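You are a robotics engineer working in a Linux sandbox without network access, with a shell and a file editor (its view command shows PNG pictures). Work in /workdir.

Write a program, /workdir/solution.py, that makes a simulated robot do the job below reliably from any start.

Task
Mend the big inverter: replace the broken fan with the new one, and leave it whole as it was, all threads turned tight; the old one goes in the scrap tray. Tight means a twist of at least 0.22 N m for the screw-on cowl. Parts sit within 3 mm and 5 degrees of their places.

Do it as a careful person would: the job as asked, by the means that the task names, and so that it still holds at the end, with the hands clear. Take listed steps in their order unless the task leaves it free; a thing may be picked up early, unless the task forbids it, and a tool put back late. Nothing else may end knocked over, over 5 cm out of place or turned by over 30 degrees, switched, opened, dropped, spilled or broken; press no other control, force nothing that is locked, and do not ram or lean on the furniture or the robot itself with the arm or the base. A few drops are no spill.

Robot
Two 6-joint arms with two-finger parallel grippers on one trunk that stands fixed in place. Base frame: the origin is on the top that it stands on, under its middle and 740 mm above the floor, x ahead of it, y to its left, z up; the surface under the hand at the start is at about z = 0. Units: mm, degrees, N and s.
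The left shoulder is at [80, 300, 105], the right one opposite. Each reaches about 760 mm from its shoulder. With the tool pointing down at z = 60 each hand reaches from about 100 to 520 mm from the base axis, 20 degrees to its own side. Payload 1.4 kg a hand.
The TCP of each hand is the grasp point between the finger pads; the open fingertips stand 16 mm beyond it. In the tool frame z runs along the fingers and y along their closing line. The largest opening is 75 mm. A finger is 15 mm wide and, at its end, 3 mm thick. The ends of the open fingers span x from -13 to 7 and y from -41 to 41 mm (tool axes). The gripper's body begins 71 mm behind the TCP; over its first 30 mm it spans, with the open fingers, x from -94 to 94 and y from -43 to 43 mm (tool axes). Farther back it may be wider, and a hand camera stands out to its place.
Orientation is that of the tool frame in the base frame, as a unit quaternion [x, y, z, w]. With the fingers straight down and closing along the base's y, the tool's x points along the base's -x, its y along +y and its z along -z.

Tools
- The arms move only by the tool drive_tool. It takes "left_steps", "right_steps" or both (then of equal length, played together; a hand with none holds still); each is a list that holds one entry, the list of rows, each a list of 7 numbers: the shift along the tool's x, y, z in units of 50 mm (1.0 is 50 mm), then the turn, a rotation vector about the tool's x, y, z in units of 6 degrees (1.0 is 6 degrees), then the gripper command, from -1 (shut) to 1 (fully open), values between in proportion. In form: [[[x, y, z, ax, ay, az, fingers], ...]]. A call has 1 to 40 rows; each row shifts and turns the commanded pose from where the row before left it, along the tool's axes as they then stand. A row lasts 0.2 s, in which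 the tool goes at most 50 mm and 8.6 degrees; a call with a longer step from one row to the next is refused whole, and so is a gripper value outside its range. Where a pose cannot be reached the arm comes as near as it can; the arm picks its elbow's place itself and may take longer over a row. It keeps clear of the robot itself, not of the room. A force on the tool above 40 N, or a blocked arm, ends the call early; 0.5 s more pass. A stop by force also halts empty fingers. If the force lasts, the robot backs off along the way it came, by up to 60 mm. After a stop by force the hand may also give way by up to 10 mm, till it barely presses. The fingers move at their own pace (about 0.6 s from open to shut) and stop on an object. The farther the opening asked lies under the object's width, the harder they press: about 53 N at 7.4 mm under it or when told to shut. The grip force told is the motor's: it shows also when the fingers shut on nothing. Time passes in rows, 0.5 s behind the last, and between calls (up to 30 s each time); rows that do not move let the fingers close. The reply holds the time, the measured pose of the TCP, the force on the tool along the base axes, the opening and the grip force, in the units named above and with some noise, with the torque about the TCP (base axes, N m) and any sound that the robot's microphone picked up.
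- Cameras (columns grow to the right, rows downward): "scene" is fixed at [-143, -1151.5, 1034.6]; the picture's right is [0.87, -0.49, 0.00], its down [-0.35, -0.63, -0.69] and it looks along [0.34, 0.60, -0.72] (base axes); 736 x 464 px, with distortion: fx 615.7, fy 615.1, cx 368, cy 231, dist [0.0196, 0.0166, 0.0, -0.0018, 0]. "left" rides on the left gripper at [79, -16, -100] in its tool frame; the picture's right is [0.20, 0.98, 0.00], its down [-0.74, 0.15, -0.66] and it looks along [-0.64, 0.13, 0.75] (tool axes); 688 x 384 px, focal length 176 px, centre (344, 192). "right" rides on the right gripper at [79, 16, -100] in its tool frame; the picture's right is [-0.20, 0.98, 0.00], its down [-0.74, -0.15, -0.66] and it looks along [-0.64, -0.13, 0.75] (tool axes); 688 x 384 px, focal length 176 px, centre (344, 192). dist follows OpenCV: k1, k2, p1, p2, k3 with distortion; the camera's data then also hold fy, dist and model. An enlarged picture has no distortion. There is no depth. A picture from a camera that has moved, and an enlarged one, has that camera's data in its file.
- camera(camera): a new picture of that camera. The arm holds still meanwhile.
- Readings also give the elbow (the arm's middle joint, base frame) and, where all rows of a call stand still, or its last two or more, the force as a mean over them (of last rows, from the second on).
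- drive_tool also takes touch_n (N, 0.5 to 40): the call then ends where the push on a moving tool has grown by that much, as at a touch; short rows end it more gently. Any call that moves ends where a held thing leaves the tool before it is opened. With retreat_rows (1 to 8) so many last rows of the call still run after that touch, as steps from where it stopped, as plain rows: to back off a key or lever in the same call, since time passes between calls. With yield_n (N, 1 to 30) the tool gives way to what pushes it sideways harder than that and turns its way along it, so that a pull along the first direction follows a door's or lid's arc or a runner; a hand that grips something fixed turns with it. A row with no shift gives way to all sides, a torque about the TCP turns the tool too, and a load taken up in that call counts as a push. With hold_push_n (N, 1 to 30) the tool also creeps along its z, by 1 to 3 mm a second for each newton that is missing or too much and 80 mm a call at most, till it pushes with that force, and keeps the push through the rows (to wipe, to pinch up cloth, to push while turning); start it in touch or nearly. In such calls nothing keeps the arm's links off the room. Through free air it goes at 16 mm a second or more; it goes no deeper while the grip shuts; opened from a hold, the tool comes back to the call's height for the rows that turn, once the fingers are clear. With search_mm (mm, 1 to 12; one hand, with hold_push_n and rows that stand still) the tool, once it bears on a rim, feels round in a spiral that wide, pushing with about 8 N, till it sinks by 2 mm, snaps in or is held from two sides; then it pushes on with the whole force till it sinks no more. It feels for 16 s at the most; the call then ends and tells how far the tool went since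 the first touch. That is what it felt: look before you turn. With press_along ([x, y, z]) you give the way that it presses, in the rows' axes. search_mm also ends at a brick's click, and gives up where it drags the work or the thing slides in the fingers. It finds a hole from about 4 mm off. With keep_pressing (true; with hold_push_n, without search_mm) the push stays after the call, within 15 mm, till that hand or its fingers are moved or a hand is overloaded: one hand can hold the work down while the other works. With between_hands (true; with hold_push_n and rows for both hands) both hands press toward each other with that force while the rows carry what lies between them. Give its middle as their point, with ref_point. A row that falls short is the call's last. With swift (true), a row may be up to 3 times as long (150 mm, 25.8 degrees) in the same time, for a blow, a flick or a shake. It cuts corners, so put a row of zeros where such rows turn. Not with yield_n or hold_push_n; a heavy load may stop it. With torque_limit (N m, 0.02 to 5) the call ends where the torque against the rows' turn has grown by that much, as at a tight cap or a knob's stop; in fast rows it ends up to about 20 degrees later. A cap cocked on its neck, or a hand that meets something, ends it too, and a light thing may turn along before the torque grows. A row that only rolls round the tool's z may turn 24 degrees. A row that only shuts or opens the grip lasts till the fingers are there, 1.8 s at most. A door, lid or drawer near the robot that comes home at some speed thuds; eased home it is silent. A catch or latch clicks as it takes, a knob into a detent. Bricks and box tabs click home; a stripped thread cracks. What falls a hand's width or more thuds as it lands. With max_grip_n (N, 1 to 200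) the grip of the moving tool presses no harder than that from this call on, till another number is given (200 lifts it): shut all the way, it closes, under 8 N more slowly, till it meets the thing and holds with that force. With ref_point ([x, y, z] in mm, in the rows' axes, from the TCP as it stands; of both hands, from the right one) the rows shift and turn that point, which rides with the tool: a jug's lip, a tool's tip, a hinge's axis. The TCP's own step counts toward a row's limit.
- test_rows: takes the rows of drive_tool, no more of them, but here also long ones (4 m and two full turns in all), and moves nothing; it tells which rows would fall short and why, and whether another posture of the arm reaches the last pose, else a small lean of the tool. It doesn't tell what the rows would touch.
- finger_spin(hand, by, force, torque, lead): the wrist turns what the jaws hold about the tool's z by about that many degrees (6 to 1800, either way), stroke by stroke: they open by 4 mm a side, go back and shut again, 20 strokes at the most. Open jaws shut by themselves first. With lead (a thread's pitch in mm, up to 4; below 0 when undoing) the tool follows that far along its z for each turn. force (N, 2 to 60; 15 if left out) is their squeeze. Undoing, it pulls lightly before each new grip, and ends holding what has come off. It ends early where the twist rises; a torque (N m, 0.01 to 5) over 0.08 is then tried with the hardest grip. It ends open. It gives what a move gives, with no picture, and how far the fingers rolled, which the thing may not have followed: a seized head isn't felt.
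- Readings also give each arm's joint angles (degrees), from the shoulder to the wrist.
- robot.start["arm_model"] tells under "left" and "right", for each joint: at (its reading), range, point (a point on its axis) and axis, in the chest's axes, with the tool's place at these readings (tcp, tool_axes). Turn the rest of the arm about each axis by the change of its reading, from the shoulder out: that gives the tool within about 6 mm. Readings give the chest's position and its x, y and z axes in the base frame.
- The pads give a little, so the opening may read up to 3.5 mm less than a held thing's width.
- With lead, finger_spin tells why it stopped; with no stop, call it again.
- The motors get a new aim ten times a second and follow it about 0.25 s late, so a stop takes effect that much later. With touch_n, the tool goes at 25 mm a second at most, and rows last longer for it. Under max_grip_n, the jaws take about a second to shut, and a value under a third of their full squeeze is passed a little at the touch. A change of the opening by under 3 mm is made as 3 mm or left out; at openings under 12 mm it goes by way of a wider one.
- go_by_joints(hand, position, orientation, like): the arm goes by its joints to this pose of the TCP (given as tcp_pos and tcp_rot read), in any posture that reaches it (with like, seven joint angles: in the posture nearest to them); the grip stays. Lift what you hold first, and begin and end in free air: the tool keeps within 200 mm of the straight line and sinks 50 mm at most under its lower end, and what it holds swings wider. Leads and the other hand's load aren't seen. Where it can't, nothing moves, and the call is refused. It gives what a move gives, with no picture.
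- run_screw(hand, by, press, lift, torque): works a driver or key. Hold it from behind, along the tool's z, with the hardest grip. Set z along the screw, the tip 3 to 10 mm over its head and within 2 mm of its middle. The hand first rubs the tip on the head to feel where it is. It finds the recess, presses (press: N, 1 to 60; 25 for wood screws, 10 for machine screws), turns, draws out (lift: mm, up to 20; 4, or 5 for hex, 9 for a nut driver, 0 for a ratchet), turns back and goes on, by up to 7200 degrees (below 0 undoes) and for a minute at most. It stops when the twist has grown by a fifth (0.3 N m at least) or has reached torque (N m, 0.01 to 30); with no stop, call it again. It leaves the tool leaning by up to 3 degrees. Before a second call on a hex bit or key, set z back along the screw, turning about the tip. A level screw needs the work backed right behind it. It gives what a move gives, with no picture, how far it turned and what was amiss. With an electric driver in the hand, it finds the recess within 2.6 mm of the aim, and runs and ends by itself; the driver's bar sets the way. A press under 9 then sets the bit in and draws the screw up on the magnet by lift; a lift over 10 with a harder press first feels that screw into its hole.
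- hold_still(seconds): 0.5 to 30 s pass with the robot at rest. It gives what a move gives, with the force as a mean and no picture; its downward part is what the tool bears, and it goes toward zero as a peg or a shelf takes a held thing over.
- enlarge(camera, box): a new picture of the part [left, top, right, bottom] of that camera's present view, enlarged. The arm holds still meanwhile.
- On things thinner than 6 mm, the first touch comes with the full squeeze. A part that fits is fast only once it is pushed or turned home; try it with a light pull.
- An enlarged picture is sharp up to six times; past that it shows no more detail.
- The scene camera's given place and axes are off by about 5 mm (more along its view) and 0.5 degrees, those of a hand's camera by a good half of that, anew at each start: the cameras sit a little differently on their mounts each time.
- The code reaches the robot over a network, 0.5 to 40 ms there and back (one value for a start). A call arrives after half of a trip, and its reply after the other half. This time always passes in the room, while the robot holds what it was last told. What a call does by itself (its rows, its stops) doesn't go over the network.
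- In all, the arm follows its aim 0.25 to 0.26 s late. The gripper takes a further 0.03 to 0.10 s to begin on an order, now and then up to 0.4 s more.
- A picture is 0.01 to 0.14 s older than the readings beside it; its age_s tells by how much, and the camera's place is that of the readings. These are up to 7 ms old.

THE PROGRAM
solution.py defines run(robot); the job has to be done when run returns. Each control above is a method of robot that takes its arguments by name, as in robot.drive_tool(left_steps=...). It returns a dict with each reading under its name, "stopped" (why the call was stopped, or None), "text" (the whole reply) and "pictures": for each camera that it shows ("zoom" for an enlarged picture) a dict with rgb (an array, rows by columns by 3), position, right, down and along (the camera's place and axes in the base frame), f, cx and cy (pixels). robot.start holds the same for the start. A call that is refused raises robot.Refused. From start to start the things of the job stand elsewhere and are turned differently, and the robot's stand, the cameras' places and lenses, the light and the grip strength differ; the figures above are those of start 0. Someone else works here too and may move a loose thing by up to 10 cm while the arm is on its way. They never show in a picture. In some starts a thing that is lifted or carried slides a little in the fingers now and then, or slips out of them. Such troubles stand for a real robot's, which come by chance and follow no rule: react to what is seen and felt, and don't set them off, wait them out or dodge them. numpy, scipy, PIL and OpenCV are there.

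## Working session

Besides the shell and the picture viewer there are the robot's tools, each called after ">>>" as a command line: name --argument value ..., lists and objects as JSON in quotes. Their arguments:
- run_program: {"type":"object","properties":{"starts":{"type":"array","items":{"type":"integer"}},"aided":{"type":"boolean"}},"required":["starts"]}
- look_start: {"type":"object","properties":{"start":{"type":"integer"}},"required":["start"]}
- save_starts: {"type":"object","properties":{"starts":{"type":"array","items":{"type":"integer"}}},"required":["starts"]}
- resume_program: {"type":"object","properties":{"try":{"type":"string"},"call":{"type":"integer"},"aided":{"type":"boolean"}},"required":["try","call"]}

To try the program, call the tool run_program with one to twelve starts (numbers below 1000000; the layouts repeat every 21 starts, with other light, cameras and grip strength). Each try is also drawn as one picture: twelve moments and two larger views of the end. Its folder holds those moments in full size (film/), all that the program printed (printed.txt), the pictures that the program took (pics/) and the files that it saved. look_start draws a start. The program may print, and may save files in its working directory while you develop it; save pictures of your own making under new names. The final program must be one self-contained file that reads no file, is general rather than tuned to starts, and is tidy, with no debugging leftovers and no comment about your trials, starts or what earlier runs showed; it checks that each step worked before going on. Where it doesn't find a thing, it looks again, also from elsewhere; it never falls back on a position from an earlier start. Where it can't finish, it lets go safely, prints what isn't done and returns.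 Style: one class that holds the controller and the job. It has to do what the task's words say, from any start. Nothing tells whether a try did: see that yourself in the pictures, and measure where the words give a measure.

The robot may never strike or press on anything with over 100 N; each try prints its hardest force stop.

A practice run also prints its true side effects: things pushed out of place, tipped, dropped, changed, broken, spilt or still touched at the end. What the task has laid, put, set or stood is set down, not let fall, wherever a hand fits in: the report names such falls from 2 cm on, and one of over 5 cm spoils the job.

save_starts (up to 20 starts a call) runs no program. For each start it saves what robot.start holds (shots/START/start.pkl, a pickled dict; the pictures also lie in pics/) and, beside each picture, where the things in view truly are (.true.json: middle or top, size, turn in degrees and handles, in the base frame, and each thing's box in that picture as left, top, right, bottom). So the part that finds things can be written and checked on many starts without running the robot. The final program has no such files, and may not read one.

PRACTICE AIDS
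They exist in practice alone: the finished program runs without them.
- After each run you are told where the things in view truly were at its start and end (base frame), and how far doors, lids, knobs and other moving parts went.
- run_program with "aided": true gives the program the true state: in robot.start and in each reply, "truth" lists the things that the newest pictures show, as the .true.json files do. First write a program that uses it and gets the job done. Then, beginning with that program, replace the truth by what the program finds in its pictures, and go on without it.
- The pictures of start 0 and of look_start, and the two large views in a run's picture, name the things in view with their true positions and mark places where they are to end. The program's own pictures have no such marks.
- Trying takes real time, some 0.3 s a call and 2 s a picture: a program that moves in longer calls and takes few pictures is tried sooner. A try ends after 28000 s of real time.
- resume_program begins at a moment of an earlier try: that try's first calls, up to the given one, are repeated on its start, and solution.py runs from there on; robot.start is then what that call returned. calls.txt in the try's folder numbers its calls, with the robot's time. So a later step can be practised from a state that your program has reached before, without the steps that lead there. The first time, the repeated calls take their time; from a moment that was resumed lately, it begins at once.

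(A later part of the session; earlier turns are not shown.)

View /workdir/pics/ov2.png

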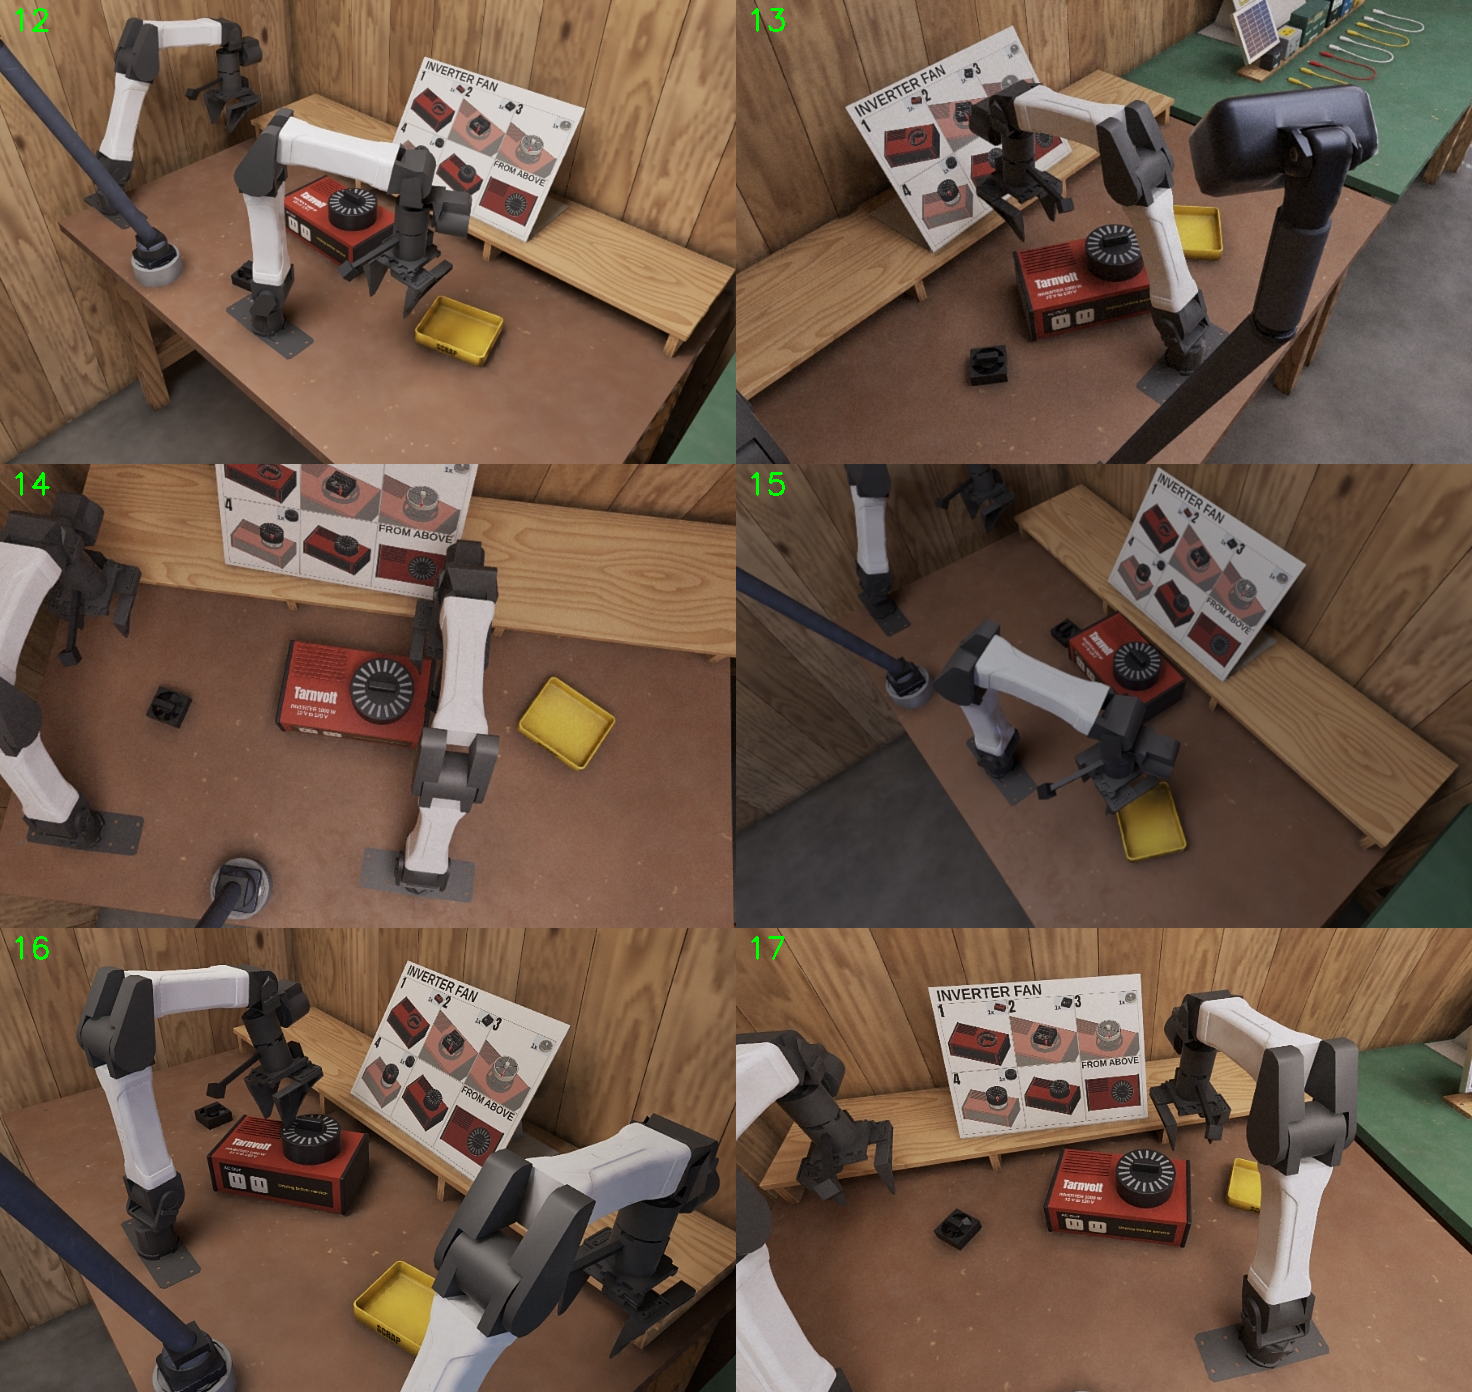

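```bash
cd /workdir; ls runs/003_start8 runs/003_start8/*/ | head -60; head -c 1500 runs/003_start8/printed.txt; cd runs/003_start8; python3 -c "
import cv2,numpy as np
L=[cv2.imread(n+'.png') for n in ['s1','s2','s3','s4','fan','cowl']]
cv2.imwrite('/workdir/pics/a.png',np.vstack([np.hstack(L[i:i+2]) for i in (0,2,4)]))"
```

```text
runs/003_start8:
all.png
calls.txt
cowl.png
fan.png
film
film.png
pics
printed.txt
s1.png
s2.png
s3.png
s4.png
s5.png
s6.png
solution.py

runs/003_start8/film/:
00_0s.png
01_0s.png
02_0s.png
03_0s.png
04_0s.png
05_0s.png
06_0s.png
07_0s.png
08_0s.png
09_0s.png
10_0s.png
11_0s.png

runs/003_start8/pics/:
000_left.json
000_left.png
000_right.json
000_right.png
000_scene.json
000_scene.png
001_zoom.json
001_zoom.png
002_zoom.json
002_zoom.png
003_zoom.json
003_zoom.png
004_zoom.json
004_zoom.png
005_zoom.json
005_zoom.png
006_zoom.json
006_zoom.png
007_zoom.json
007_zoom.png
008_zoom.json
008_zoom.png
009_zoom.json
009_zoom.png
[{'name': 'big inverter', 'centre': [243.0, -153.0, 49.0], 'size': [266.0, 156.0, 98.0], 'yaw': -78.0, 'tilt': 0, 'foot_top_z': [0.0, 98.0]}, {'name': 'new fan', 'centre': [460.0, 61.0, 21.0], 'size': [60.0, 60.0, 41.0], 'yaw': -74.0, 'tilt': 0, 'foot_top_z': [0.0, 41.0]}, {'name': 'screw-on cowl', 'centre': [252.0, -197.0, 118.0], 'size': [110.0, 110.0, 64.0], 'yaw': -77.0, 'tilt': 0, 'foot_top_z': [86.0, 150.0]}, {'name': 'mend scrap', 'top': [435.0, -467.0, 4.0], 'size': [134.0, 114.0], 'yaw': -127.0}, {'name': 'scrap tray', 'centre': [435.0, -467.0, 15.0], 'size': [140.0, 120.0, 30.0], 'yaw': -127.0, 'tilt': 0, 'foot_top_z': [0.0, 30.0]}, {'name': 'leaflet', 'centre': [658.0, -163.0, 203.0], 'size': [420.0, 193.0, 265.0], 'yaw': -92.0, 'tilt': 0, 'foot_top_z': [70.0, 335.0]}]
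['Refused', 'start']
all {'position': array([ 94.5, 406. , 926.5]), 'right': array([-0.9442, -0.3294,  0.    ]), 'down': array([-0.2562,  0.7344, -0.6285]), 'along': array([ 0.207 , -0.5934, -0.7778]), 'f': 888.2, 'cx': 536.9, 'cy': 317.9, 'age_s': 0.085, 'rgb': (461, 736, 3)} 1.44 times; it has an f, cx and cy of its own
s1 {'position': array([ 94.5, 406. , 926.5]), 'right': array([-0.9442, -0.3294,  0.    ]), 'down': array([-0.2562,  0.7344, -0.6285]), 'along': array([ 0.207 , -0.5934, -0.7778]), 'f': 2845.8, 'cx': 1596.8, 'cy': 465.2, 'age_s': 0.058, 'rgb': (461, 736, 3)} 4.62 times; it has an f, cx and cy of its own
s2 {'position': array([ 94.5, 406. , 926.5]), 'right': array([-0.9442, -0.3294,  
```

View /workdir/pics/a.png

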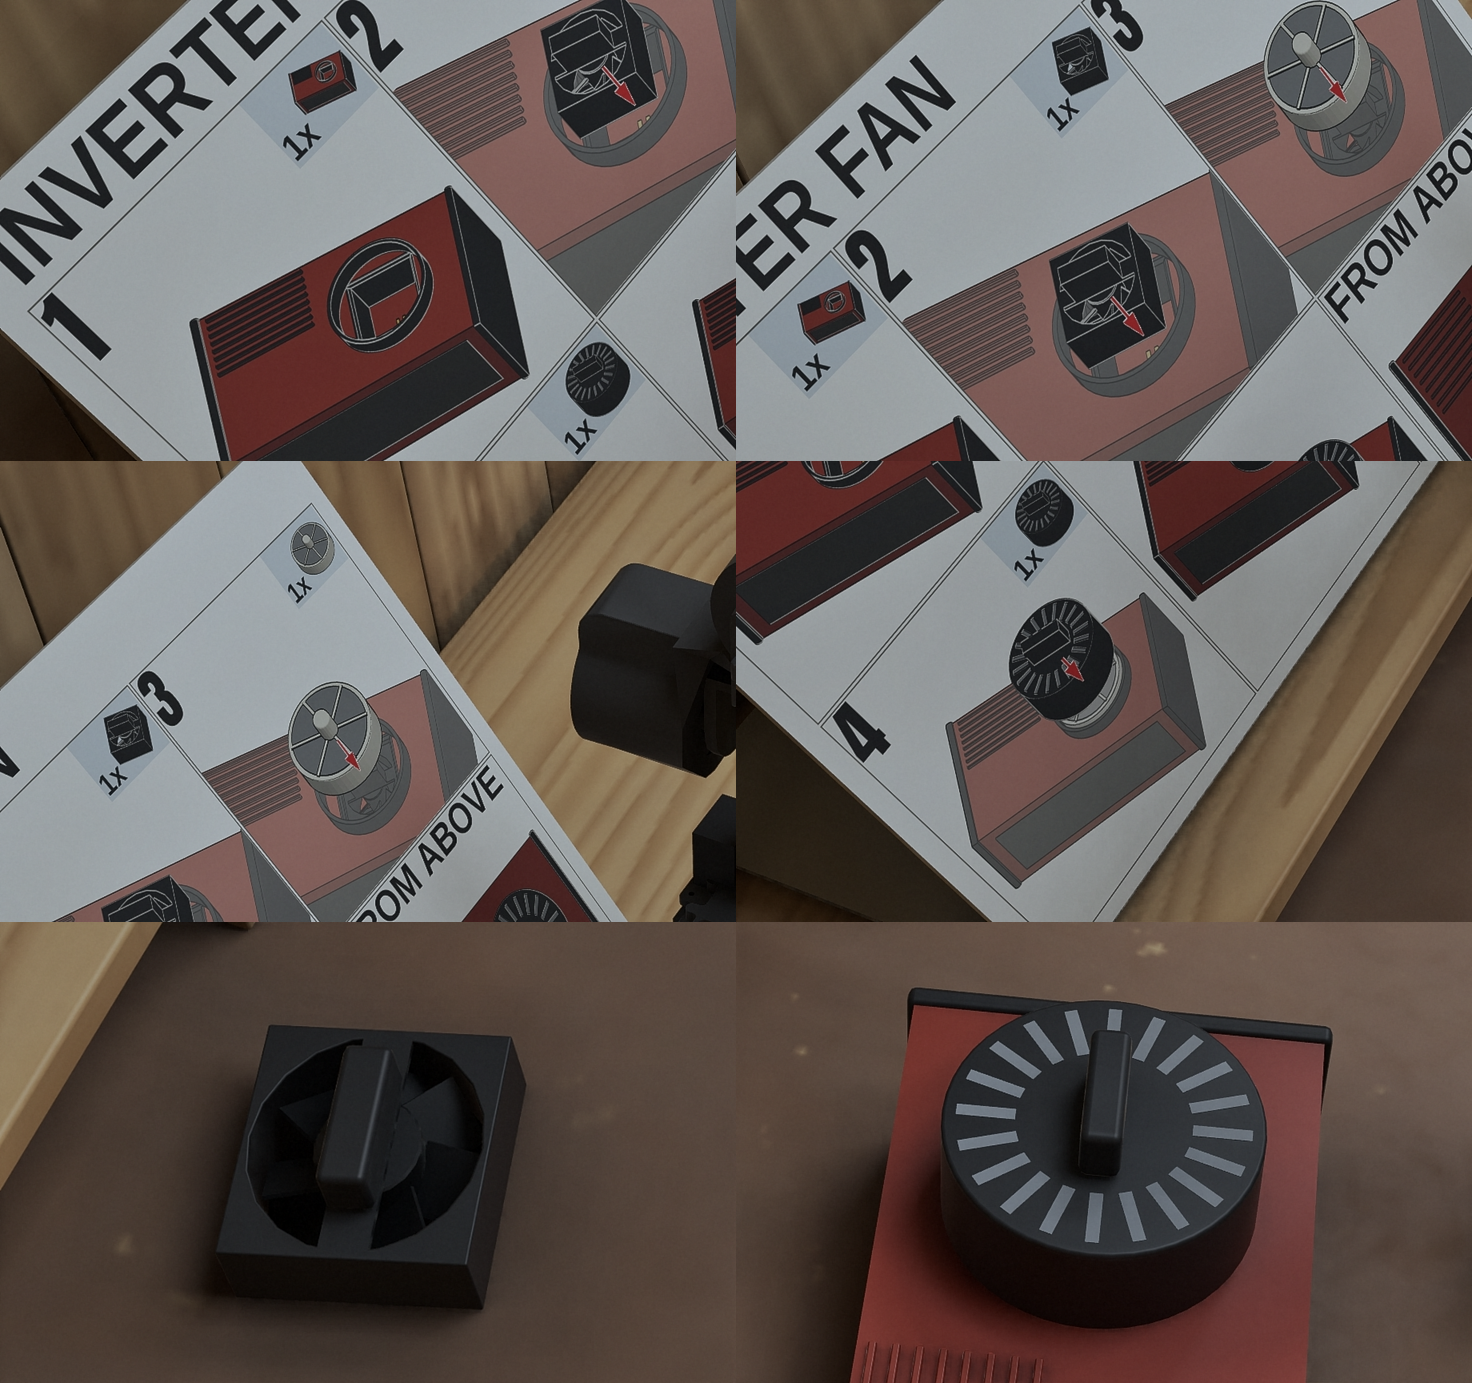

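```bash
mkdir -p /workdir/dev; cd /workdir/dev; cat > kin.py <<'E'
import numpy as np, pickle
from scipy.spatial.transform import Rotation as Rot
def rv(v): return Rot.from_rotvec(v).as_matrix()
class Kin:
    def __init__(s,m,chest=(0,0,105.)):
        s.idx=[0,1,3,4,5,6]
        s.at=np.array(m['at'])[s.idx]; s.rng=np.array(m['range'])[s.idx]
        s.pt=np.array(m['point'])[s.idx]+chest; s.ax=np.array(m['axis'])[s.idx]
        s.ax/=np.linalg.norm(s.ax,axis=1)[:,None]
        s.tcp=np.array(m['tcp'])+chest; s.R=Rot.from_matrix(np.array(m['tool_axes']).T).as_matrix()
    def fk(s,q):
        R=np.eye(3);t=np.zeros(3);P=[];A=[]
        for p,a,d in zip(s.pt,s.ax,np.radians(q-s.at)):
            P.append(R@p+t);A.append(R@a)
            r=rv(a*d); t=t+R@(p-r@p); R=R@r
        return R@s.tcp+t,R@s.R,np.array(P),np.array(A)
    def ik(s,p,R,q=None,n=40):
        q=s.at.copy() if q is None else q.copy()
        for i in range(n):
            x,r,P,A=s.fk(q)
            e=np.r_[p-x,200*Rot.from_matrix(R@r.T).as_rotvec()]
            if np.linalg.norm(e)<0.05:break
            J=np.vstack([np.cross(A,x-P).T,200*A.T])
            d=np.degrees(np.linalg.solve(J.T@J+4*np.eye(6),J.T@e))
            q=q+d*min(1,25/np.abs(d).max())
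        return q,np.linalg.norm(e)
def down(yaw,tilt=0,az=0):
    R0=np.array([[-1,0,0],[0,1,0],[0,0,-1.]])
    a=np.radians(az)
    return rv(np.radians(tilt)*np.array([np.sin(a),-np.cos(a),0]))@rv([0,0,np.radians(yaw)])@R0
if __name__=='__main__':
    d=pickle.load(open('../shots/0/start.pkl','rb'))
    k=Kin(d['arm_model']['right'])
    print(k.fk(k.at)[:2])
    for r in range(80,560,40):
        out=[]
        for tilt in (0,5,10,20,30,45):
            zs=[]
            for z in range(0,450,5):
                q,e=k.ik(np.array([60+r,-300,z]),down(0,tilt))
                if e<.1 and np.all(q>=k.rng[:,0]) and np.all(q<=k.rng[:,1]): zs.append(z)
            out.append((min(zs),max(zs)) if zs else None)
        print(r,out)
E
python3 kin.py
```

```text
(array([ 300.9, -241.8,  130.3]), array([[-0.99995542, -0.00876243,  0.0035193 ],
       [-0.00873758,  0.99993722,  0.00701571],
       [-0.00358056,  0.00698464, -0.9999692 ]]))
80 [(0, 135), (0, 145), (0, 150), (0, 170), (0, 200), (85, 265)]
120 [(0, 155), (0, 170), (0, 180), (0, 210), (0, 240), (30, 310)]
160 [(0, 170), (0, 185), (0, 200), (0, 230), (0, 270), (0, 340)]
200 [(0, 175), (0, 195), (0, 210), (0, 250), (0, 290), (0, 360)]
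240 [(0, 175), (0, 195), (0, 215), (0, 255), (0, 300), (0, 370)]
280 [(0, 170), (0, 195), (0, 215), (0, 260), (0, 305), (0, 375)]
320 [(0, 160), (0, 185), (0, 205), (0, 255), (0, 305), (0, 375)]
360 [(0, 140), (0, 165), (0, 195), (0, 245), (0, 295), (0, 370)]
400 [(0, 110), (0, 140), (0, 170), (0, 225), (0, 280), (0, 355)]
440 [(0, 65), (0, 105), (0, 140), (0, 200), (0, 260), (0, 335)]
480 [None, (0, 40), (0, 85), (0, 160), (0, 225), (0, 305)]
520 [None, None, None, (0, 100), (0, 175), (0, 270)]
```

```bash
cd /workdir/dev; cat > lib.py <<'E'
import numpy as np, cv2, pickle
from scipy.spatial.transform import Rotation as Rot
from kin import *
np.set_printoptions(precision=1,suppress=True,linewidth=160)
class B:
    def __init__(s,robot):
        s.robot=robot; s.r=robot.start; s.log=[]
        s.g={'left':1,'right':1}
        s.cmd={h:s.pose(h) for h in s.g}
    def pose(s,h): return np.array(s.r[h+'_tcp_pos']),Rot.from_quat(s.r[h+'_tcp_rot']).as_matrix()
    def call(s,name,**k):
        r=getattr(s.robot,name)(**k)
        s.log.append((name,k,{a:b for a,b in r.items() if a!='pictures'},{c:{a:b for a,b in p.items() if a!='rgb'} for c,p in r.get('pictures',{}).items()}))
        pickle.dump(s.log,open('log.pkl','wb'))
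        if 'right_tcp_pos' in r or 'left_tcp_pos' in r: s.r={**s.r,**r}
        return r
    def truth(s,n):
        return next(x for x in s.robot.start['truth'] if x['name']==n)
    def rows(s,p0,R0,p,R,g,step=30,ang=7):
        w=Rot.from_matrix(R0.T@R).as_rotvec()
        n=int(max(1,np.ceil(np.linalg.norm(p-p0)/step),np.ceil(np.degrees(np.linalg.norm(w))/ang)))
        out=[]
        for i in range(n):
            Ri=R0@rv(w*i/n)
            out.append([*map(float,Ri.T@(p-p0)/n/50),*map(float,np.degrees(w)/n/6),float(g)])
        return out
    def show(s,h,tag='',p=None,R=None):
        x,r=s.pose(h)
        if p is None: p,R=s.cmd[h]
        print(tag,'t',s.r['time'],'pos',x,'err',x-p,'rot',np.degrees(Rot.from_matrix(r@R.T).as_rotvec()),'F',s.r[h+'_force'],'T',s.r[h+'_ft_torque'],'o',s.r[h+'_opening'],s.r[h+'_grasp_force'],'q',s.r[h+'_joint angles'],s.r['stopped'])
    def move(s,h,p,R,g=None,step=30,ang=7,tag='',**k):
        if g is not None: s.g[h]=g
        p=np.array(p,float)
        rows=s.rows(*s.cmd[h],p,R,s.g[h],step,ang)
        for i in range(0,len(rows),40):
            r=s.call('drive_tool',**{h+'_steps':[rows[i:i+40]]},**k)
        s.cmd[h]=(p,R); s.show(h,tag)
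        return r
E
cat > ../solution.py <<'E'
import sys; sys.path.insert(0,'/workdir/dev')
from lib import *
def run(robot):
    b=B(robot); h='right'
    c=np.array(b.truth('screw-on cowl')['centre'])
    p,R=b.pose(h)
    r=b.move(h,p,R); print(r['text'], r.keys(), r.get('pictures',{}).keys())
    b.move(h,p,R)
    b.move(h,p+[0,0,70],down(0,15))
    b.move(h,p+[0,0,70],down(0,15))
    b.move(h,[c[0],c[1],200],down(0,15)); b.call('camera',camera=h)
    b.move(h,[c[0],c[1],200],down(0,15))
    b.move(h,[c[0],c[1],200],down(45,15)); b.call('camera',camera=h)
    b.move(h,[c[0],c[1],200],down(90,15)); b.call('camera',camera=h)
    b.move(h,[c[0],c[1],200],down(0,15)); b.call('camera',camera=h)
    b.move(h,[c[0]+1,c[1],200],down(0,15))
    b.move(h,[c[0]+2,c[1],200],down(0,15))
    b.move(h,[c[0]+3,c[1],200],down(0,15))
    b.move(h,[c[0]+4,c[1],200],down(0,15))
    b.move(h,[c[0]+4,c[1]+2,200],down(0,15))
    b.move(h,[c[0]+4,c[1]+4,200],down(0,15))
    b.move(h,[c[0]+4,c[1]+2,200],down(0,15))
    b.move(h,[c[0]+4,c[1]+0,200],down(0,15))
    b.move(h,[c[0]+4,c[1]+0,198],down(0,15))
    b.move(h,[c[0]+4,c[1]+0,196],down(0,15))
    b.move(h,[c[0]+4,c[1]+0,198],down(0,15))
    b.move(h,[c[0]+4,c[1]+0,200],down(0,15))
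    r=b.call('hold_still',seconds=2); b.show(h); print(r['text'])
    b.move(h,[c[0],c[1],180],down(0,5)); b.call('camera',camera=h)
    b.move(h,[c[0],c[1],180],down(0,5),g=-1); b.call('camera',camera=h)
    b.call('enlarge',camera=h,box=[244,100,444,240])
    b.move(h,[c[0],c[1],180],down(0,5),g=0); b.call('camera',camera=h)
    b.call('camera',camera='scene')
E
```

```text
(no output)
```

>>> run_program --starts '[8]' --aided true

```text
start 8: the program ran to its end; ended at 27 s after 34 calls; force stops 0; side effects: none; picture: runs/004_start8/film.png
truly, at the start (base frame, mm): big inverter middle [243.0, -153.0, 49.0], turned -78.0 degrees; new fan middle [460.0, 61.0, 21.0], turned -74.0 degrees; screw-on cowl middle [252.0, -197.0, 118.0], turned -77.0 degrees; mend scrap top [435.0, -467.0, 4.0], turned -127.0 degrees; scrap tray middle [435.0, -467.0, 15.0], turned -127.0 degrees; leaflet middle [658.0, -163.0, 203.0], turned -92.0 degrees
truly, at the end (base frame, mm): big inverter middle [243.0, -153.0, 49.0], turned -78.0 degrees; new fan middle [460.0, 61.0, 21.0], turned -74.0 degrees; screw-on cowl middle [252.0, -197.0, 118.0], turned -77.0 degrees; mend scrap top [435.0, -467.0, 4.0], turned -127.0 degrees; scrap tray middle [435.0, -467.0, 15.0], turned -127.0 degrees; leaflet middle [658.0, -163.0, 203.0], turned -92.0 degrees
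8] rot [-0.6 -0.1 -0.1] F [0.8, 1.0, 1.5] T [-0.04, 0.01, -0.03] o 75.1 0.1 q [28.6, -12.0, 0.0, 97.2, 81.8, 97.6, 27.7] None
 t 18.7 pos [ 255.1 -197.5  199.3] err [-0.9 -0.5 -0.7] rot [-0.6 -0.1 -0.4] F [1.1, 2.9, 2.8] T [-0.03, 0.02, -0.03] o 75.1 0.1 q [28.1, -12.1, 0.0, 97.3, 81.8, 97.6, 27.6] None
 t 19.4 pos [ 254.8 -197.6  197.4] err [-1.2 -0.6 -0.6] rot [-0.5  0.1 -0.3] F [3.0, 1.9, 3.0] T [-0.07, 0.04, -0.03] o 75.1 0.1 q [28.2, -12.2, 0.0, 97.8, 81.5, 97.6, 27.6] None
 t 20.1 pos [ 254.9 -198.2  195.8] err [-1.1 -1.2 -0.2] rot [-0.6  0.2 -0.5] F [2.6, 2.3, 2.5] T [-0.08, 0.03, -0.06] o 75.1 0.0 q [28.0, -12.3, 0.0, 98.3, 81.1, 97.6, 27.6] None
 t 20.9 pos [ 255.1 -197.7  196.2] err [-0.9 -0.7 -1.8] rot [-0.5 -0.1 -0.4] F [-0.5, -0.8, -4.1] T [-0.01, 0.0, -0.05] o 75.1 0.0 q [28.1, -12.4, 0.0, 98.2, 81.0, 97.6, 27.6] None
 t 21.6 pos [ 256.9 -196.7  199.6] err [ 0.9  0.3 -0.4] rot [-0.2 -0.6 -0.4] F [-1.6, -1.5, -3.0] T [0.02, -0.08, -0.01] o 75.1 0.1 q [28.1, -12.3, 0.0, 97.4, 81.1, 97.6, 27.6] None
 t 24.1 pos [ 257.2 -196.5  200.1] err [1.2 0.5 0.1] rot [-0.2 -0.7 -0.4] F [-2.1, -1.0, -3.1] T [0.01, -0.05, -0.04] o 75.1 0.0 q [28.1, -12.2, 0.0, 97.3, 81.2, 97.6, 27.6] None
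time: 24.1
left_tcp_pos: [400.1, 296.4, 108.5]
left_tcp_rot: [-0.005, 1.0, -0.004, 0.004]
left_force: [0.0, 0.7, -0.4]
left_mean force: [-0.07, -0.31, -0.08]
left_ft_torque: [-0.01, 0.0, 0.0]
left_opening: 75.1
left_grasp_force: 0.0
left_joint angles: [0.2, 24.5, 0.0, 78.3, 76.6, 89.5, 0.8]
left_elbow: [189.8, 299.0, 345.0]
right_tcp_pos: [257.2, -196.5, 200.1]
right_tcp_rot: [0.003, 0.991, -0.002, 0.137]
right_force: [-2.1, -1.0, -3.1]
right_mean force: [-2.52, -1.28, -3.32]
right_ft_torque: [0.01, -0.05, -0.04]
right_opening: 75.1
right_grasp_force: 0.0
right_joint angles: [28.1, -12.2, 0.0, 97.3, 81.2, 97.6, 27.6]
right_elbow: [27.9, -316.9, 363.1]
chest position: [0.0, -0.0, 105.0]
chest axes: [[1.0, 0.0, 0.0], [0.0, 1.0, 0.0], [0.0, 0.0, 1.0]]
 t 25.0 pos [ 255.2 -197.1  180.5] err [ 3.2 -0.1  0.5] rot [-0.2 -1.2 -0.8] F [-1.0, 0.4, 0.6] T [-0.02, -0.07, -0.05] o 75.1 0.1 q [25.1, -6.3, 0.0, 97.1, 83.8, 92.9, 25.7] None
 t 26.2 pos [ 252.9 -196.2  179.5] err [ 0.9  0.8 -0.5] rot [-0.2 -0.4 -0.2] F [-1.0, -0.6, -1.1] T [0.04, -0.01, -0.02] o 0.0 38.4 q [25.2, -6.0, 0.0, 97.0, 84.2, 92.5, 25.3] None
 t 27.3 pos [ 252.8 -196.3  179.4] err [ 0.8  0.7 -0.6] rot [-0.2 -0.4 -0.2] F [3.1, 1.1, 2.3] T [0.0, 0.0, -0.02] o 38.1 0.1 q [25.2, -6.0, 0.0, 97.1, 84.1, 92.5, 25.3] None
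```

```bash
cd /workdir/runs/004_start8; head -c 5000 printed.txt; ls pics; cat > /workdir/dev/mont.py <<'E'
import sys,cv2,numpy as np
def mont(files,out,cols=2,w=736):
    L=[]
    for f in files:
        im=cv2.imread(f) if isinstance(f,str) else f
        h=int(round(w*0.627))
        sc=min(w/im.shape[1],h/im.shape[0])
        im=cv2.resize(im,None,fx=sc,fy=sc,interpolation=cv2.INTER_AREA if sc<1 else cv2.INTER_CUBIC)
        c=np.zeros((h,w,3),np.uint8); c[:min(h,im.shape[0]),:min(w,im.shape[1])]=im[:h,:w]
        if isinstance(f,str): cv2.putText(c,'/'.join(f.split('/')[-3:])[-40:],(4,h-5),0,.45,(0,255,0),1)
        L.append(c)
    while len(L)%cols: L.append(np.zeros_like(L[0]))
    cv2.imwrite(out,np.vstack([np.hstack(L[i:i+cols]) for i in range(0,len(L),cols)]))
if __name__=='__main__':
    cols=int(sys.argv[1]); w=int(sys.argv[2])
    mont(sys.argv[3:],'/workdir/pics/a.png',cols,w)
E
python3 /workdir/dev/mont.py 2 688 $(ls pics/0[0-9][1-9]*.png pics/0[1-9]0*.png| sort| grep -v scene | tail -8)
```

```text
 t 0.8 pos [ 399.2 -297.1  131.8] err [0.  0.  0.1] rot [0. 0. 0.] F [-0.7, 0.3, -0.1] T [-0.01, 0.01, 0.02] o 75.1 0.2 q [0.2, 24.8, 0.0, 72.6, 82.2, 89.6, 0.7] None
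time: 0.8
left_tcp_pos: [400.2, 296.3, 108.6]
left_tcp_rot: [-0.005, 1.0, -0.005, 0.004]
left_force: [0.3, -0.1, 0.4]
left_mean force: [0.27, -0.22, 0.24]
left_ft_torque: [-0.03, 0.01, -0.02]
left_opening: 75.1
left_grasp_force: 0.0
left_joint angles: [0.2, 24.5, 0.0, 78.3, 76.6, 89.5, 0.8]
left_elbow: [189.8, 299.0, 345.0]
right_tcp_pos: [399.2, -297.1, 131.8]
right_tcp_rot: [0.004, 1.0, 0.004, 0.002]
right_force: [-0.7, 0.3, -0.1]
right_mean force: [-0.01, 0.32, -0.45]
right_ft_torque: [-0.01, 0.01, 0.02]
right_opening: 75.1
right_grasp_force: 0.2
right_joint angles: [0.2, 24.8, 0.0, 72.6, 82.2, 89.6, 0.7]
right_elbow: [190.9, -300.0, 345.2]
right joints allow a turn about the tool's z of: [120.0, -120.0]
chest position: [0.0, -0.0, 105.0]
chest axes: [[1.0, 0.0, 0.0], [0.0, 1.0, 0.0], [0.0, 0.0, 1.0]] dict_keys(['stopped', 'text', 'time', 'left_tcp_pos', 'left_tcp_rot', 'left_force', 'left_mean force', 'left_ft_torque', 'left_opening', 'left_grasp_force', 'left_joint angles', 'left_elbow', 'right_tcp_pos', 'right_tcp_rot', 'right_force', 'right_mean force', 'right_ft_torque', 'right_opening', 'right_grasp_force', 'right_joint angles', 'right_elbow', "right joints allow a turn about the tool's z of", 'chest position', 'chest axes', 'truth', 'pictures']) dict_keys([])
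 t 1.5 pos [ 399.2 -297.1  131.8] err [0.  0.  0.1] rot [0. 0. 0.] F [-0.2, 0.3, -0.4] T [0.02, 0.02, 0.0] o 75.1 0.1 q [0.2, 24.8, 0.0, 72.6, 82.2, 89.6, 0.7] None
 t 2.6 pos [ 396.1 -296.7  198.8] err [-3.1  0.4 -2.9] rot [ 0.3  0.7 -0.3] F [0.2, -0.2, -2.8] T [0.0, 0.07, -0.01] o 75.1 0.0 q [0.4, 13.3, 0.0, 71.8, 80.7, 89.8, 0.7] None
 t 3.3 pos [ 396.2 -296.7  199. ] err [-3.   0.4 -2.7] rot [ 0.3  0.7 -0.3] F [0.3, 0.7, -1.6] T [0.01, 0.04, 0.0] o 75.1 0.0 q [0.4, 13.3, 0.0, 71.7, 80.7, 89.8, 0.7] None
 t 5.0 pos [ 254.  -195.6  200.2] err [2.  1.4 0.2] rot [ 0.5 -0.3  1.7] F [1.9, 0.8, 1.8] T [0.03, -0.04, 0.03] o 75.1 0.0 q [28.1, -12.8, 0.0, 97.7, 81.1, 96.3, 25.7] None
 t 5.8 pos [ 253.4 -195.6  200. ] err [1.4 1.4 0. ] rot [ 0.3 -0.3  0.7] F [3.3, 0.9, 2.4] T [0.07, -0.02, 0.07] o 75.1 0.0 q [28.3, -12.8, 0.0, 97.7, 81.3, 96.8, 26.9] None
 t 7.7 pos [ 251.7 -194.1  199.2] err [-0.3  2.9 -0.8] rot [ 0.7  0.  -1.3] F [2.5, 1.9, 2.4] T [0.06, 0.03, -0.02] o 75.1 0.0 q [37.0, -11.3, 0.0, 97.4, 81.6, 98.8, -7.5] None
 t 9.7 pos [ 251.5 -194.3  199.6] err [-0.5  2.7 -0.4] rot [ 0.9 -0.1 -1.5] F [2.0, 0.6, 2.3] T [0.07, -0.01, -0.06] o 75.1 0.0 q [44.8, -14.4, 0.0, 101.4, 81.7, 100.2, -44.6] None
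 t 12.8 pos [ 251.9 -198.8  199.9] err [-0.1 -1.8 -0.1] rot [-1.  -0.1  1.5] F [0.8, 1.8, 1.9] T [-0.08, 0.0, -0.01] o 75.1 0.0 q [28.5, -12.6, 0.0, 97.6, 82.0, 97.6, 26.1] None
 t 13.5 pos [ 252.4 -198.4  199.8] err [-0.6 -1.4 -0.2] rot [-0.8 -0.1  0.5] F [-2.1, -0.5, -1.8] T [-0.05, -0.04, 0.01] o 75.1 0.1 q [28.5, -12.5, 0.0, 97.5, 82.1, 97.6, 27.0] None
 t 14.4 pos [ 252.9 -198.6  199.4] err [-1.1 -1.6 -0.6] rot [-0.7  0.1  0.4] F [2.0, 1.3, -0.1] T [-0.07, 0.02, 0.0] o 75.1 0.0 q [28.4, -12.4, 0.0, 97.5, 82.0, 97.6, 27.0] None
 t 15.1 pos [ 253.4 -198.7  199.5] err [-1.6 -1.7 -0.5] rot [-0.7 -0.1  0.3] F [-3.0, -1.0, -1.6] T [-0.09, 0.02, 0.04] o 75.1 0.2 q [28.2, -12.4, 0.0, 97.5, 81.9, 97.6, 27.0] None
 t 15.8 pos [ 254.1 -198.8  199. ] err [-1.9 -1.8 -1. ] rot [-0.7 -0.1  0.1] F [-2.7, -0.3, -2.2] T [-0.05, 0.04, 0.0] o 75.1 0.1 q [28.1, -12.3, 0.0, 97.5, 81.8, 97.6, 27.0] None
 t 16.5 pos [ 254.7 -196.6  199.4] err [-1.3 -1.6 -0.6] rot [-0.7 -0.1  0.3] F [-2.2, -2.3, -3.5] T [-0.05, 0.0, 0.02] o 75.1 0.0 q [28.5, -12.0, 0.0, 97.3, 81.8, 97.6, 27.2] None
 t 17.2 pos [ 254.2 -194.9  199.1] err [-1.8 -1.9 -0.9] rot [-0.6 -0.1  0.3] F [-2.1, -1.6, -1.6] T [-0.06, 0.02, 0.05] o 75.1 0.0 q [28.9, -11.9, 0.0, 97.2, 81.8, 97.6, 27.6] None
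 t 18.0 pos [ 254.8 -196.   199.2] err [-1.2 -1.  -0.8] rot [-0.6 -0.1 -0.1] F [0.8, 1.0, 1.5] T [-0.04, 0.01, -0.03] o 75.1 0.1 q [28.6, -12.0, 0.0, 97.2, 81.8, 97.6, 27.7] None
 t 18.7 pos [ 255.1 -197.5  199.3] err [-0.9 -0.5 -0.7] rot [-0.6 -0.1 -0.4] F [1.1, 2.9, 2.8] T [-0.03, 0.02, -0.03] o 75.1 0.1 q [28.1, -12.1, 0.0, 97.3, 81.8, 97.6, 27.6] None
 t 19.4 pos [ 254.8 -197.6  197.4] err [-1.2 -0.6 -0.6] rot [-0.5  0.1 -0.3] F [3.0, 1.9, 3.0] T [-0.07, 0.04, -0.03] o 75.1 0.1 q [28.2, -12.2, 0.0, 97.8, 81.5, 97.6, 27.6] None
 t 20.1 pos [ 254.9 -198.2  195.8] err [-1.1 -1.2 -0.2] rot [-0.6  0.2 -0.5] F [2.6, 2.3, 2.5] T [-0.08, 0.03, -0.06] o 75.1 0.0 q [28.0, -12.3, 0.0, 98.3, 81.1, 97.6, 27.6] None
 t 20.9 pos [ 255.1 -197.7  196.2] err [-0.9 -0.7 -1.8] rot [-0.5 -0.1 -0.4] F [-0.5, -0.8, -4.1] T [-0.01, 0.0, -0.05] o 75.1 0.0 q [28.1, -12.4, 0.0, 98.2, 81.0, 97.6, 27.6] None
 t 21.6 pos [ 256.9 -196.7  199.6] err [ 0.9  0.3 -0.4] rot [-0.2 -0.6 -0.4] F [-1.6, -1.5, -3.0] T [0.02, -0.08, -0.01] o 75.1 0.1 q [28.1, -12.3, 0.0, 97.4, 81.1, 97000_left.json
000_left.png
000_right.json
000_right.png
000_scene.json
000_scene.png
007_right.json
007_right.png
010_right.json
010_right.png
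012_right.json
012_right.png
015_right.json
015_right.png
032_right.json
032_right.png
034_right.json
034_right.png
035_zoom.json
035_zoom.png
037_right.json
037_right.png
038_scene.json
038_scene.png
```

View /workdir/pics/a.png

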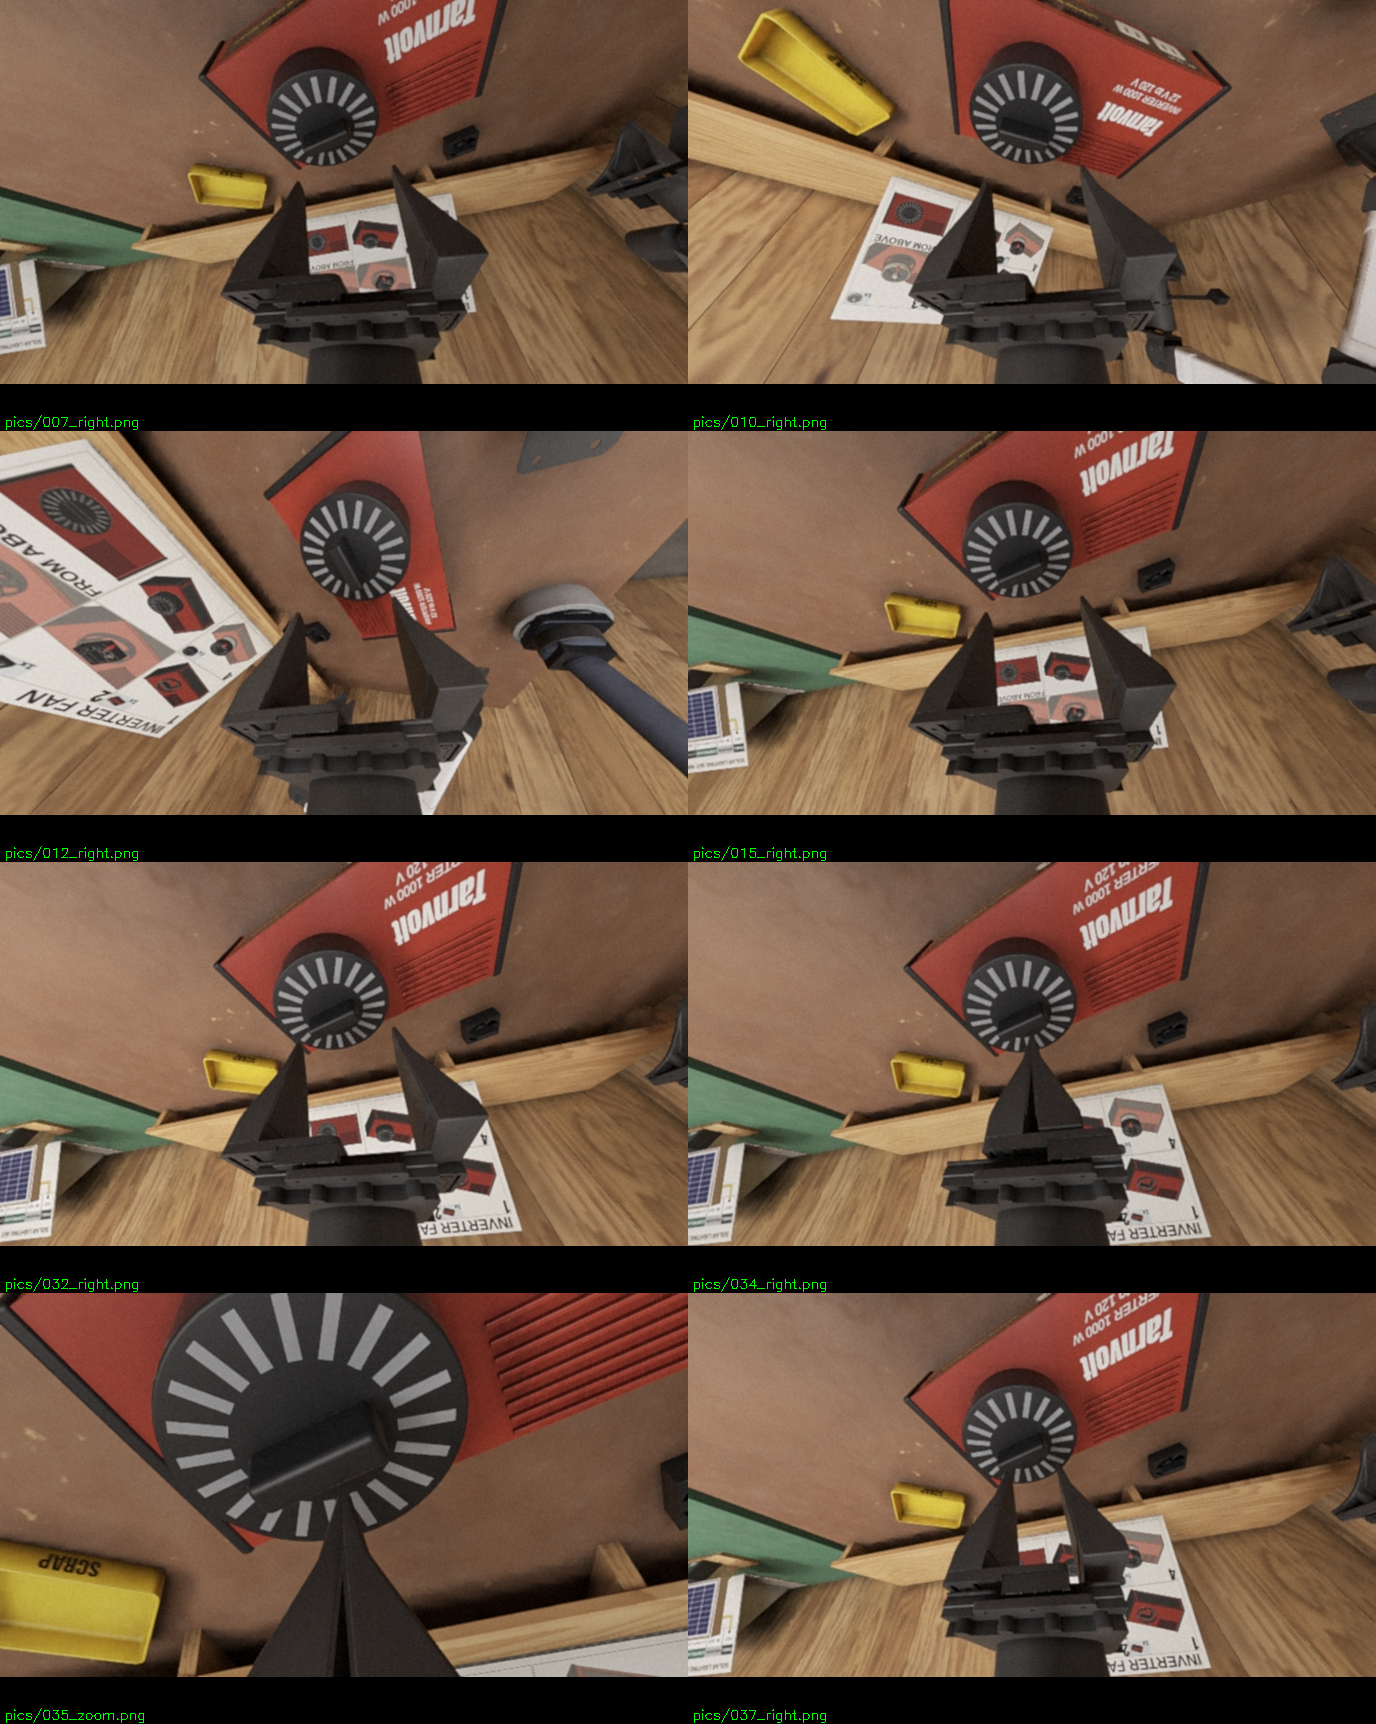

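```bash
cd /workdir/dev; cat > cam.py <<'E'
import numpy as np, cv2, json
class Cam:
    def __init__(s,p):
        s.rgb=p.get('rgb'); s.o=np.array(p['position'],float)
        M=np.array([p['right'],p['down'],p['along']],float).T
        u,_,v=np.linalg.svd(M); s.R=u@v
        s.f=np.array([p['f'],p.get('fy',p['f'])]); s.c=np.array([p['cx'],p['cy']]); s.dist=p.get('dist')
    def px(s,X):
        Y=(np.asarray(X,float)-s.o)@s.R
        u=Y[...,:2]/Y[...,2:]
        if s.dist is not None:
            k1,k2,p1,p2,k3=s.dist; r=(u**2).sum(-1); x,y=u[...,0],u[...,1]; k=1+r*(k1+r*(k2+r*k3))
            u=np.stack([x*k+2*p1*x*y+p2*(r+2*x*x),y*k+p1*(r+2*y*y)+2*p2*x*y],-1)
        return u*s.f+s.c
    def on(s,uv,z):
        u=(np.asarray(uv,float)-s.c)/s.f
        d=np.concatenate([u,np.ones_like(u[...,:1])],-1)@s.R.T
        return s.o+d*((z-s.o[2])/d[...,2:])
    def plan(s,c,z,half,res,yaw=0):
        n=int(half/res); g=np.arange(-n,n+1)*res
        x,y=np.meshgrid(g,-g); a=np.radians(yaw)
        X=np.stack([c[0]+x*np.cos(a)-y*np.sin(a),c[1]+x*np.sin(a)+y*np.cos(a),np.full(x.shape,float(z))],-1)
        u=s.px(X).astype(np.float32)
        return cv2.remap(s.rgb,u[...,0],u[...,1],cv2.INTER_CUBIC)
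def load(f):
    p=json.load(open(f.replace('.png','.json'))); p['rgb']=cv2.imread(f)[:,:,::-1].copy(); return Cam(p)
E
cat > ../solution.py <<'E'
import sys; sys.path.insert(0,'/workdir/dev')
from lib import *
from cam import *
def run(robot):
    b=B(robot)
    for h,y in (('left',450),('right',-560)):
        p,R=b.pose(h); b.move(h,[p[0]*.9,p[1],220],down(0,25)); b.move(h,[200,y,220],down(np.sign(y)*55,25,np.sign(y)*55))
    cam=Cam(robot.start['pictures']['scene'])
    for n,r in (('big inverter',150),('screw-on cowl',70),('new fan',50),('scrap tray',90)):
        c=np.array(b.truth(n)['centre']); u=cam.px(c); w=r*cam.f[0]/np.linalg.norm(c-cam.o)
        b.call('enlarge',camera='scene',box=[int(u[0]-w),int(u[1]-w),int(u[0]+w),int(u[1]+w)])
E
```

```text
(no output)
```

>>> run_program --starts '[14,5]' --aided true

```text
start 14: the program ran to its end; ended at 8 s after 8 calls; force stops 0; side effects: none; picture: runs/005_start14/film.png
truly, at the start (base frame, mm): big inverter middle [358.0, -151.0, 49.0], turned -91.0 degrees; new fan middle [298.0, 196.0, 21.0], turned 77.0 degrees; screw-on cowl middle [358.0, -196.0, 118.0], turned -91.0 degrees; mend scrap top [365.0, -539.0, 4.0], turned -119.0 degrees; scrap tray middle [365.0, -539.0, 15.0], turned -119.0 degrees; leaflet middle [657.0, -87.0, 203.0], turned -93.0 degrees
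truly, at the end (base frame, mm): big inverter middle [358.0, -151.0, 49.0], turned -91.0 degrees; new fan middle [298.0, 196.0, 21.0], turned 77.0 degrees; screw-on cowl middle [358.0, -196.0, 118.0], turned -91.0 degrees; mend scrap top [365.0, -539.0, 4.0], turned -119.0 degrees; scrap tray middle [365.0, -539.0, 15.0], turned -119.0 degrees
 t 1.4 pos [355.7 296.3 217.7] err [-3.8 -0.5 -2.3] rot [-0.3  1.1 -0.2] F [2.5, 1.0, 3.6] T [-0.04, 0.06, -0.03] o 75.0 0.0 q [0.6, -4.0, 0.0, 87.6, 72.5, 89.9, 0.5] None
 t 3.5 pos [201.6 451.4 219.1] err [ 1.6  1.4 -0.9] rot [ 0.4 -0.2  0.4] F [1.6, 0.9, 2.4] T [0.03, -0.06, 0.04] o 75.0 0.0 q [-45.2, -23.1, 0.0, 101.7, 76.3, 94.5, 9.2] None
 t 4.9 pos [ 356.4 -296.1  218.3] err [-3.3  0.6 -1.7] rot [0.7 1.2 0.1] F [2.8, -0.5, 3.8] T [0.06, 0.06, 0.01] o 75.0 0.0 q [0.4, -3.7, 0.0, 87.1, 72.7, 89.6, 0.5] None
 t 7.6 pos [ 198.5 -556.8  218.3] err [-1.5  3.2 -1.7] rot [ 0.2  0.8 -0.4] F [-0.6, 2.6, -3.8] T [0.08, 0.04, -0.05] o 75.0 0.0 q [-62.1, -5.2, 0.0, 88.6, 72.2, 87.6, -6.3] None

start 5: the program ran to its end; ended at 7 s after 8 calls; force stops 1, the hardest at 52 N; side effects: none; picture: runs/005_start5/film.png
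truly, at the start (base frame, mm): big inverter middle [356.0, -313.0, 49.0], turned -137.0 degrees; new fan middle [307.0, -90.0, 21.0], turned 26.0 degrees; screw-on cowl middle [323.0, -344.0, 118.0], turned -129.0 degrees; mend scrap top [273.0, -618.0, 4.0], turned -114.0 degrees; leaflet middle [648.0, -319.0, 203.0], turned -89.0 degrees; scrap tray middle [273.0, -618.0, 15.0], turned -114.0 degrees
truly, at the end (base frame, mm): big inverter middle [356.0, -313.0, 49.0], turned -137.0 degrees; new fan middle [307.0, -90.0, 21.0], turned 26.0 degrees; screw-on cowl middle [323.0, -344.0, 118.0], turned -129.0 degrees; mend scrap top [273.0, -618.0, 4.0], turned -114.0 degrees; scrap tray middle [273.0, -618.0, 15.0], turned -114.0 degrees
 t 1.4 pos [356.1 295.3 218.4] err [-3.7 -1.2 -1.6] rot [-0.5  0.9  0. ] F [3.2, 1.8, 3.4] T [-0.04, 0.06, 0.0] o 75.1 0.0 q [0.7, -4.0, 0.0, 87.5, 72.4, 89.9, 0.9] None
 t 3.4 pos [284.9 353.5 229.9] err [ 84.9 -96.5   9.9] rot [ -7.8 -11.1 -39.6] F [-2.7, -4.6, -2.5] T [0.24, -0.08, -0.05] o 74.8 0.0 q [-23.9, -20.8, 0.0, 99.8, 72.8, 74.7, -1.9] stopped in row 7 (left hand): the force on the tool passed its limit at 52 N (the readings are from after the stop); the commanded pose is now the measured one
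 t 4.7 pos [ 357.  -295.1  219.2] err [-2.5  1.1 -0.8] rot [0.5 1.2 0.2] F [3.4, -1.0, 2.7] T [0.03, 0.04, 0.02] o 75.1 0.0 q [0.7, -3.5, 0.0, 86.7, 72.9, 89.7, 0.6] None
 t 7.4 pos [ 198.4 -558.   219. ] err [-1.6  2.  -1. ] rot [ 0.4  0.5 -0.5] F [-1.0, 3.2, -3.2] T [0.05, 0.07, -0.05] o 75.1 0.0 q [-62.4, -4.9, 0.0, 88.3, 72.3, 87.3, -6.4] None
```

```bash
cd /workdir/dev; python3 - <<'E'
from cam import *
from mont import mont
import glob
L=[]
for s in range(21):
    c=load(f'../shots/{s}/pics/000_scene.png')
    im=c.plan([300,0],0,950,4,-90)[:,:,::-1].copy()
    im=im[100:360]
    for y in range(-800,900,200):
        cv2.line(im,(int(237-y/4),0),(int(237-y/4),8),(0,255,0))
    cv2.putText(im,str(s),(5,25),0,.7,(0,255,0),2)
    L.append(im)
cv2.imwrite('../pics/b.png',np.vstack([np.hstack(L[i:i+3]) for i in range(0,21,3)]))
E
ls ../runs/005_start5/film; python3 mont.py 2 736 ../runs/005_start5/film/05* ../shots/5/pics/000_left.png ../runs/005_start5/pics/00[56]_zoom.png
```

```text
00_0s.png
01_0s.png
02_0s.png
03_7s.png
04_7s.png
05_7s.png
06_7s.png
07_7s.png
08_7s.png
09_7s.png
10_7s.png
11_7s.png
```

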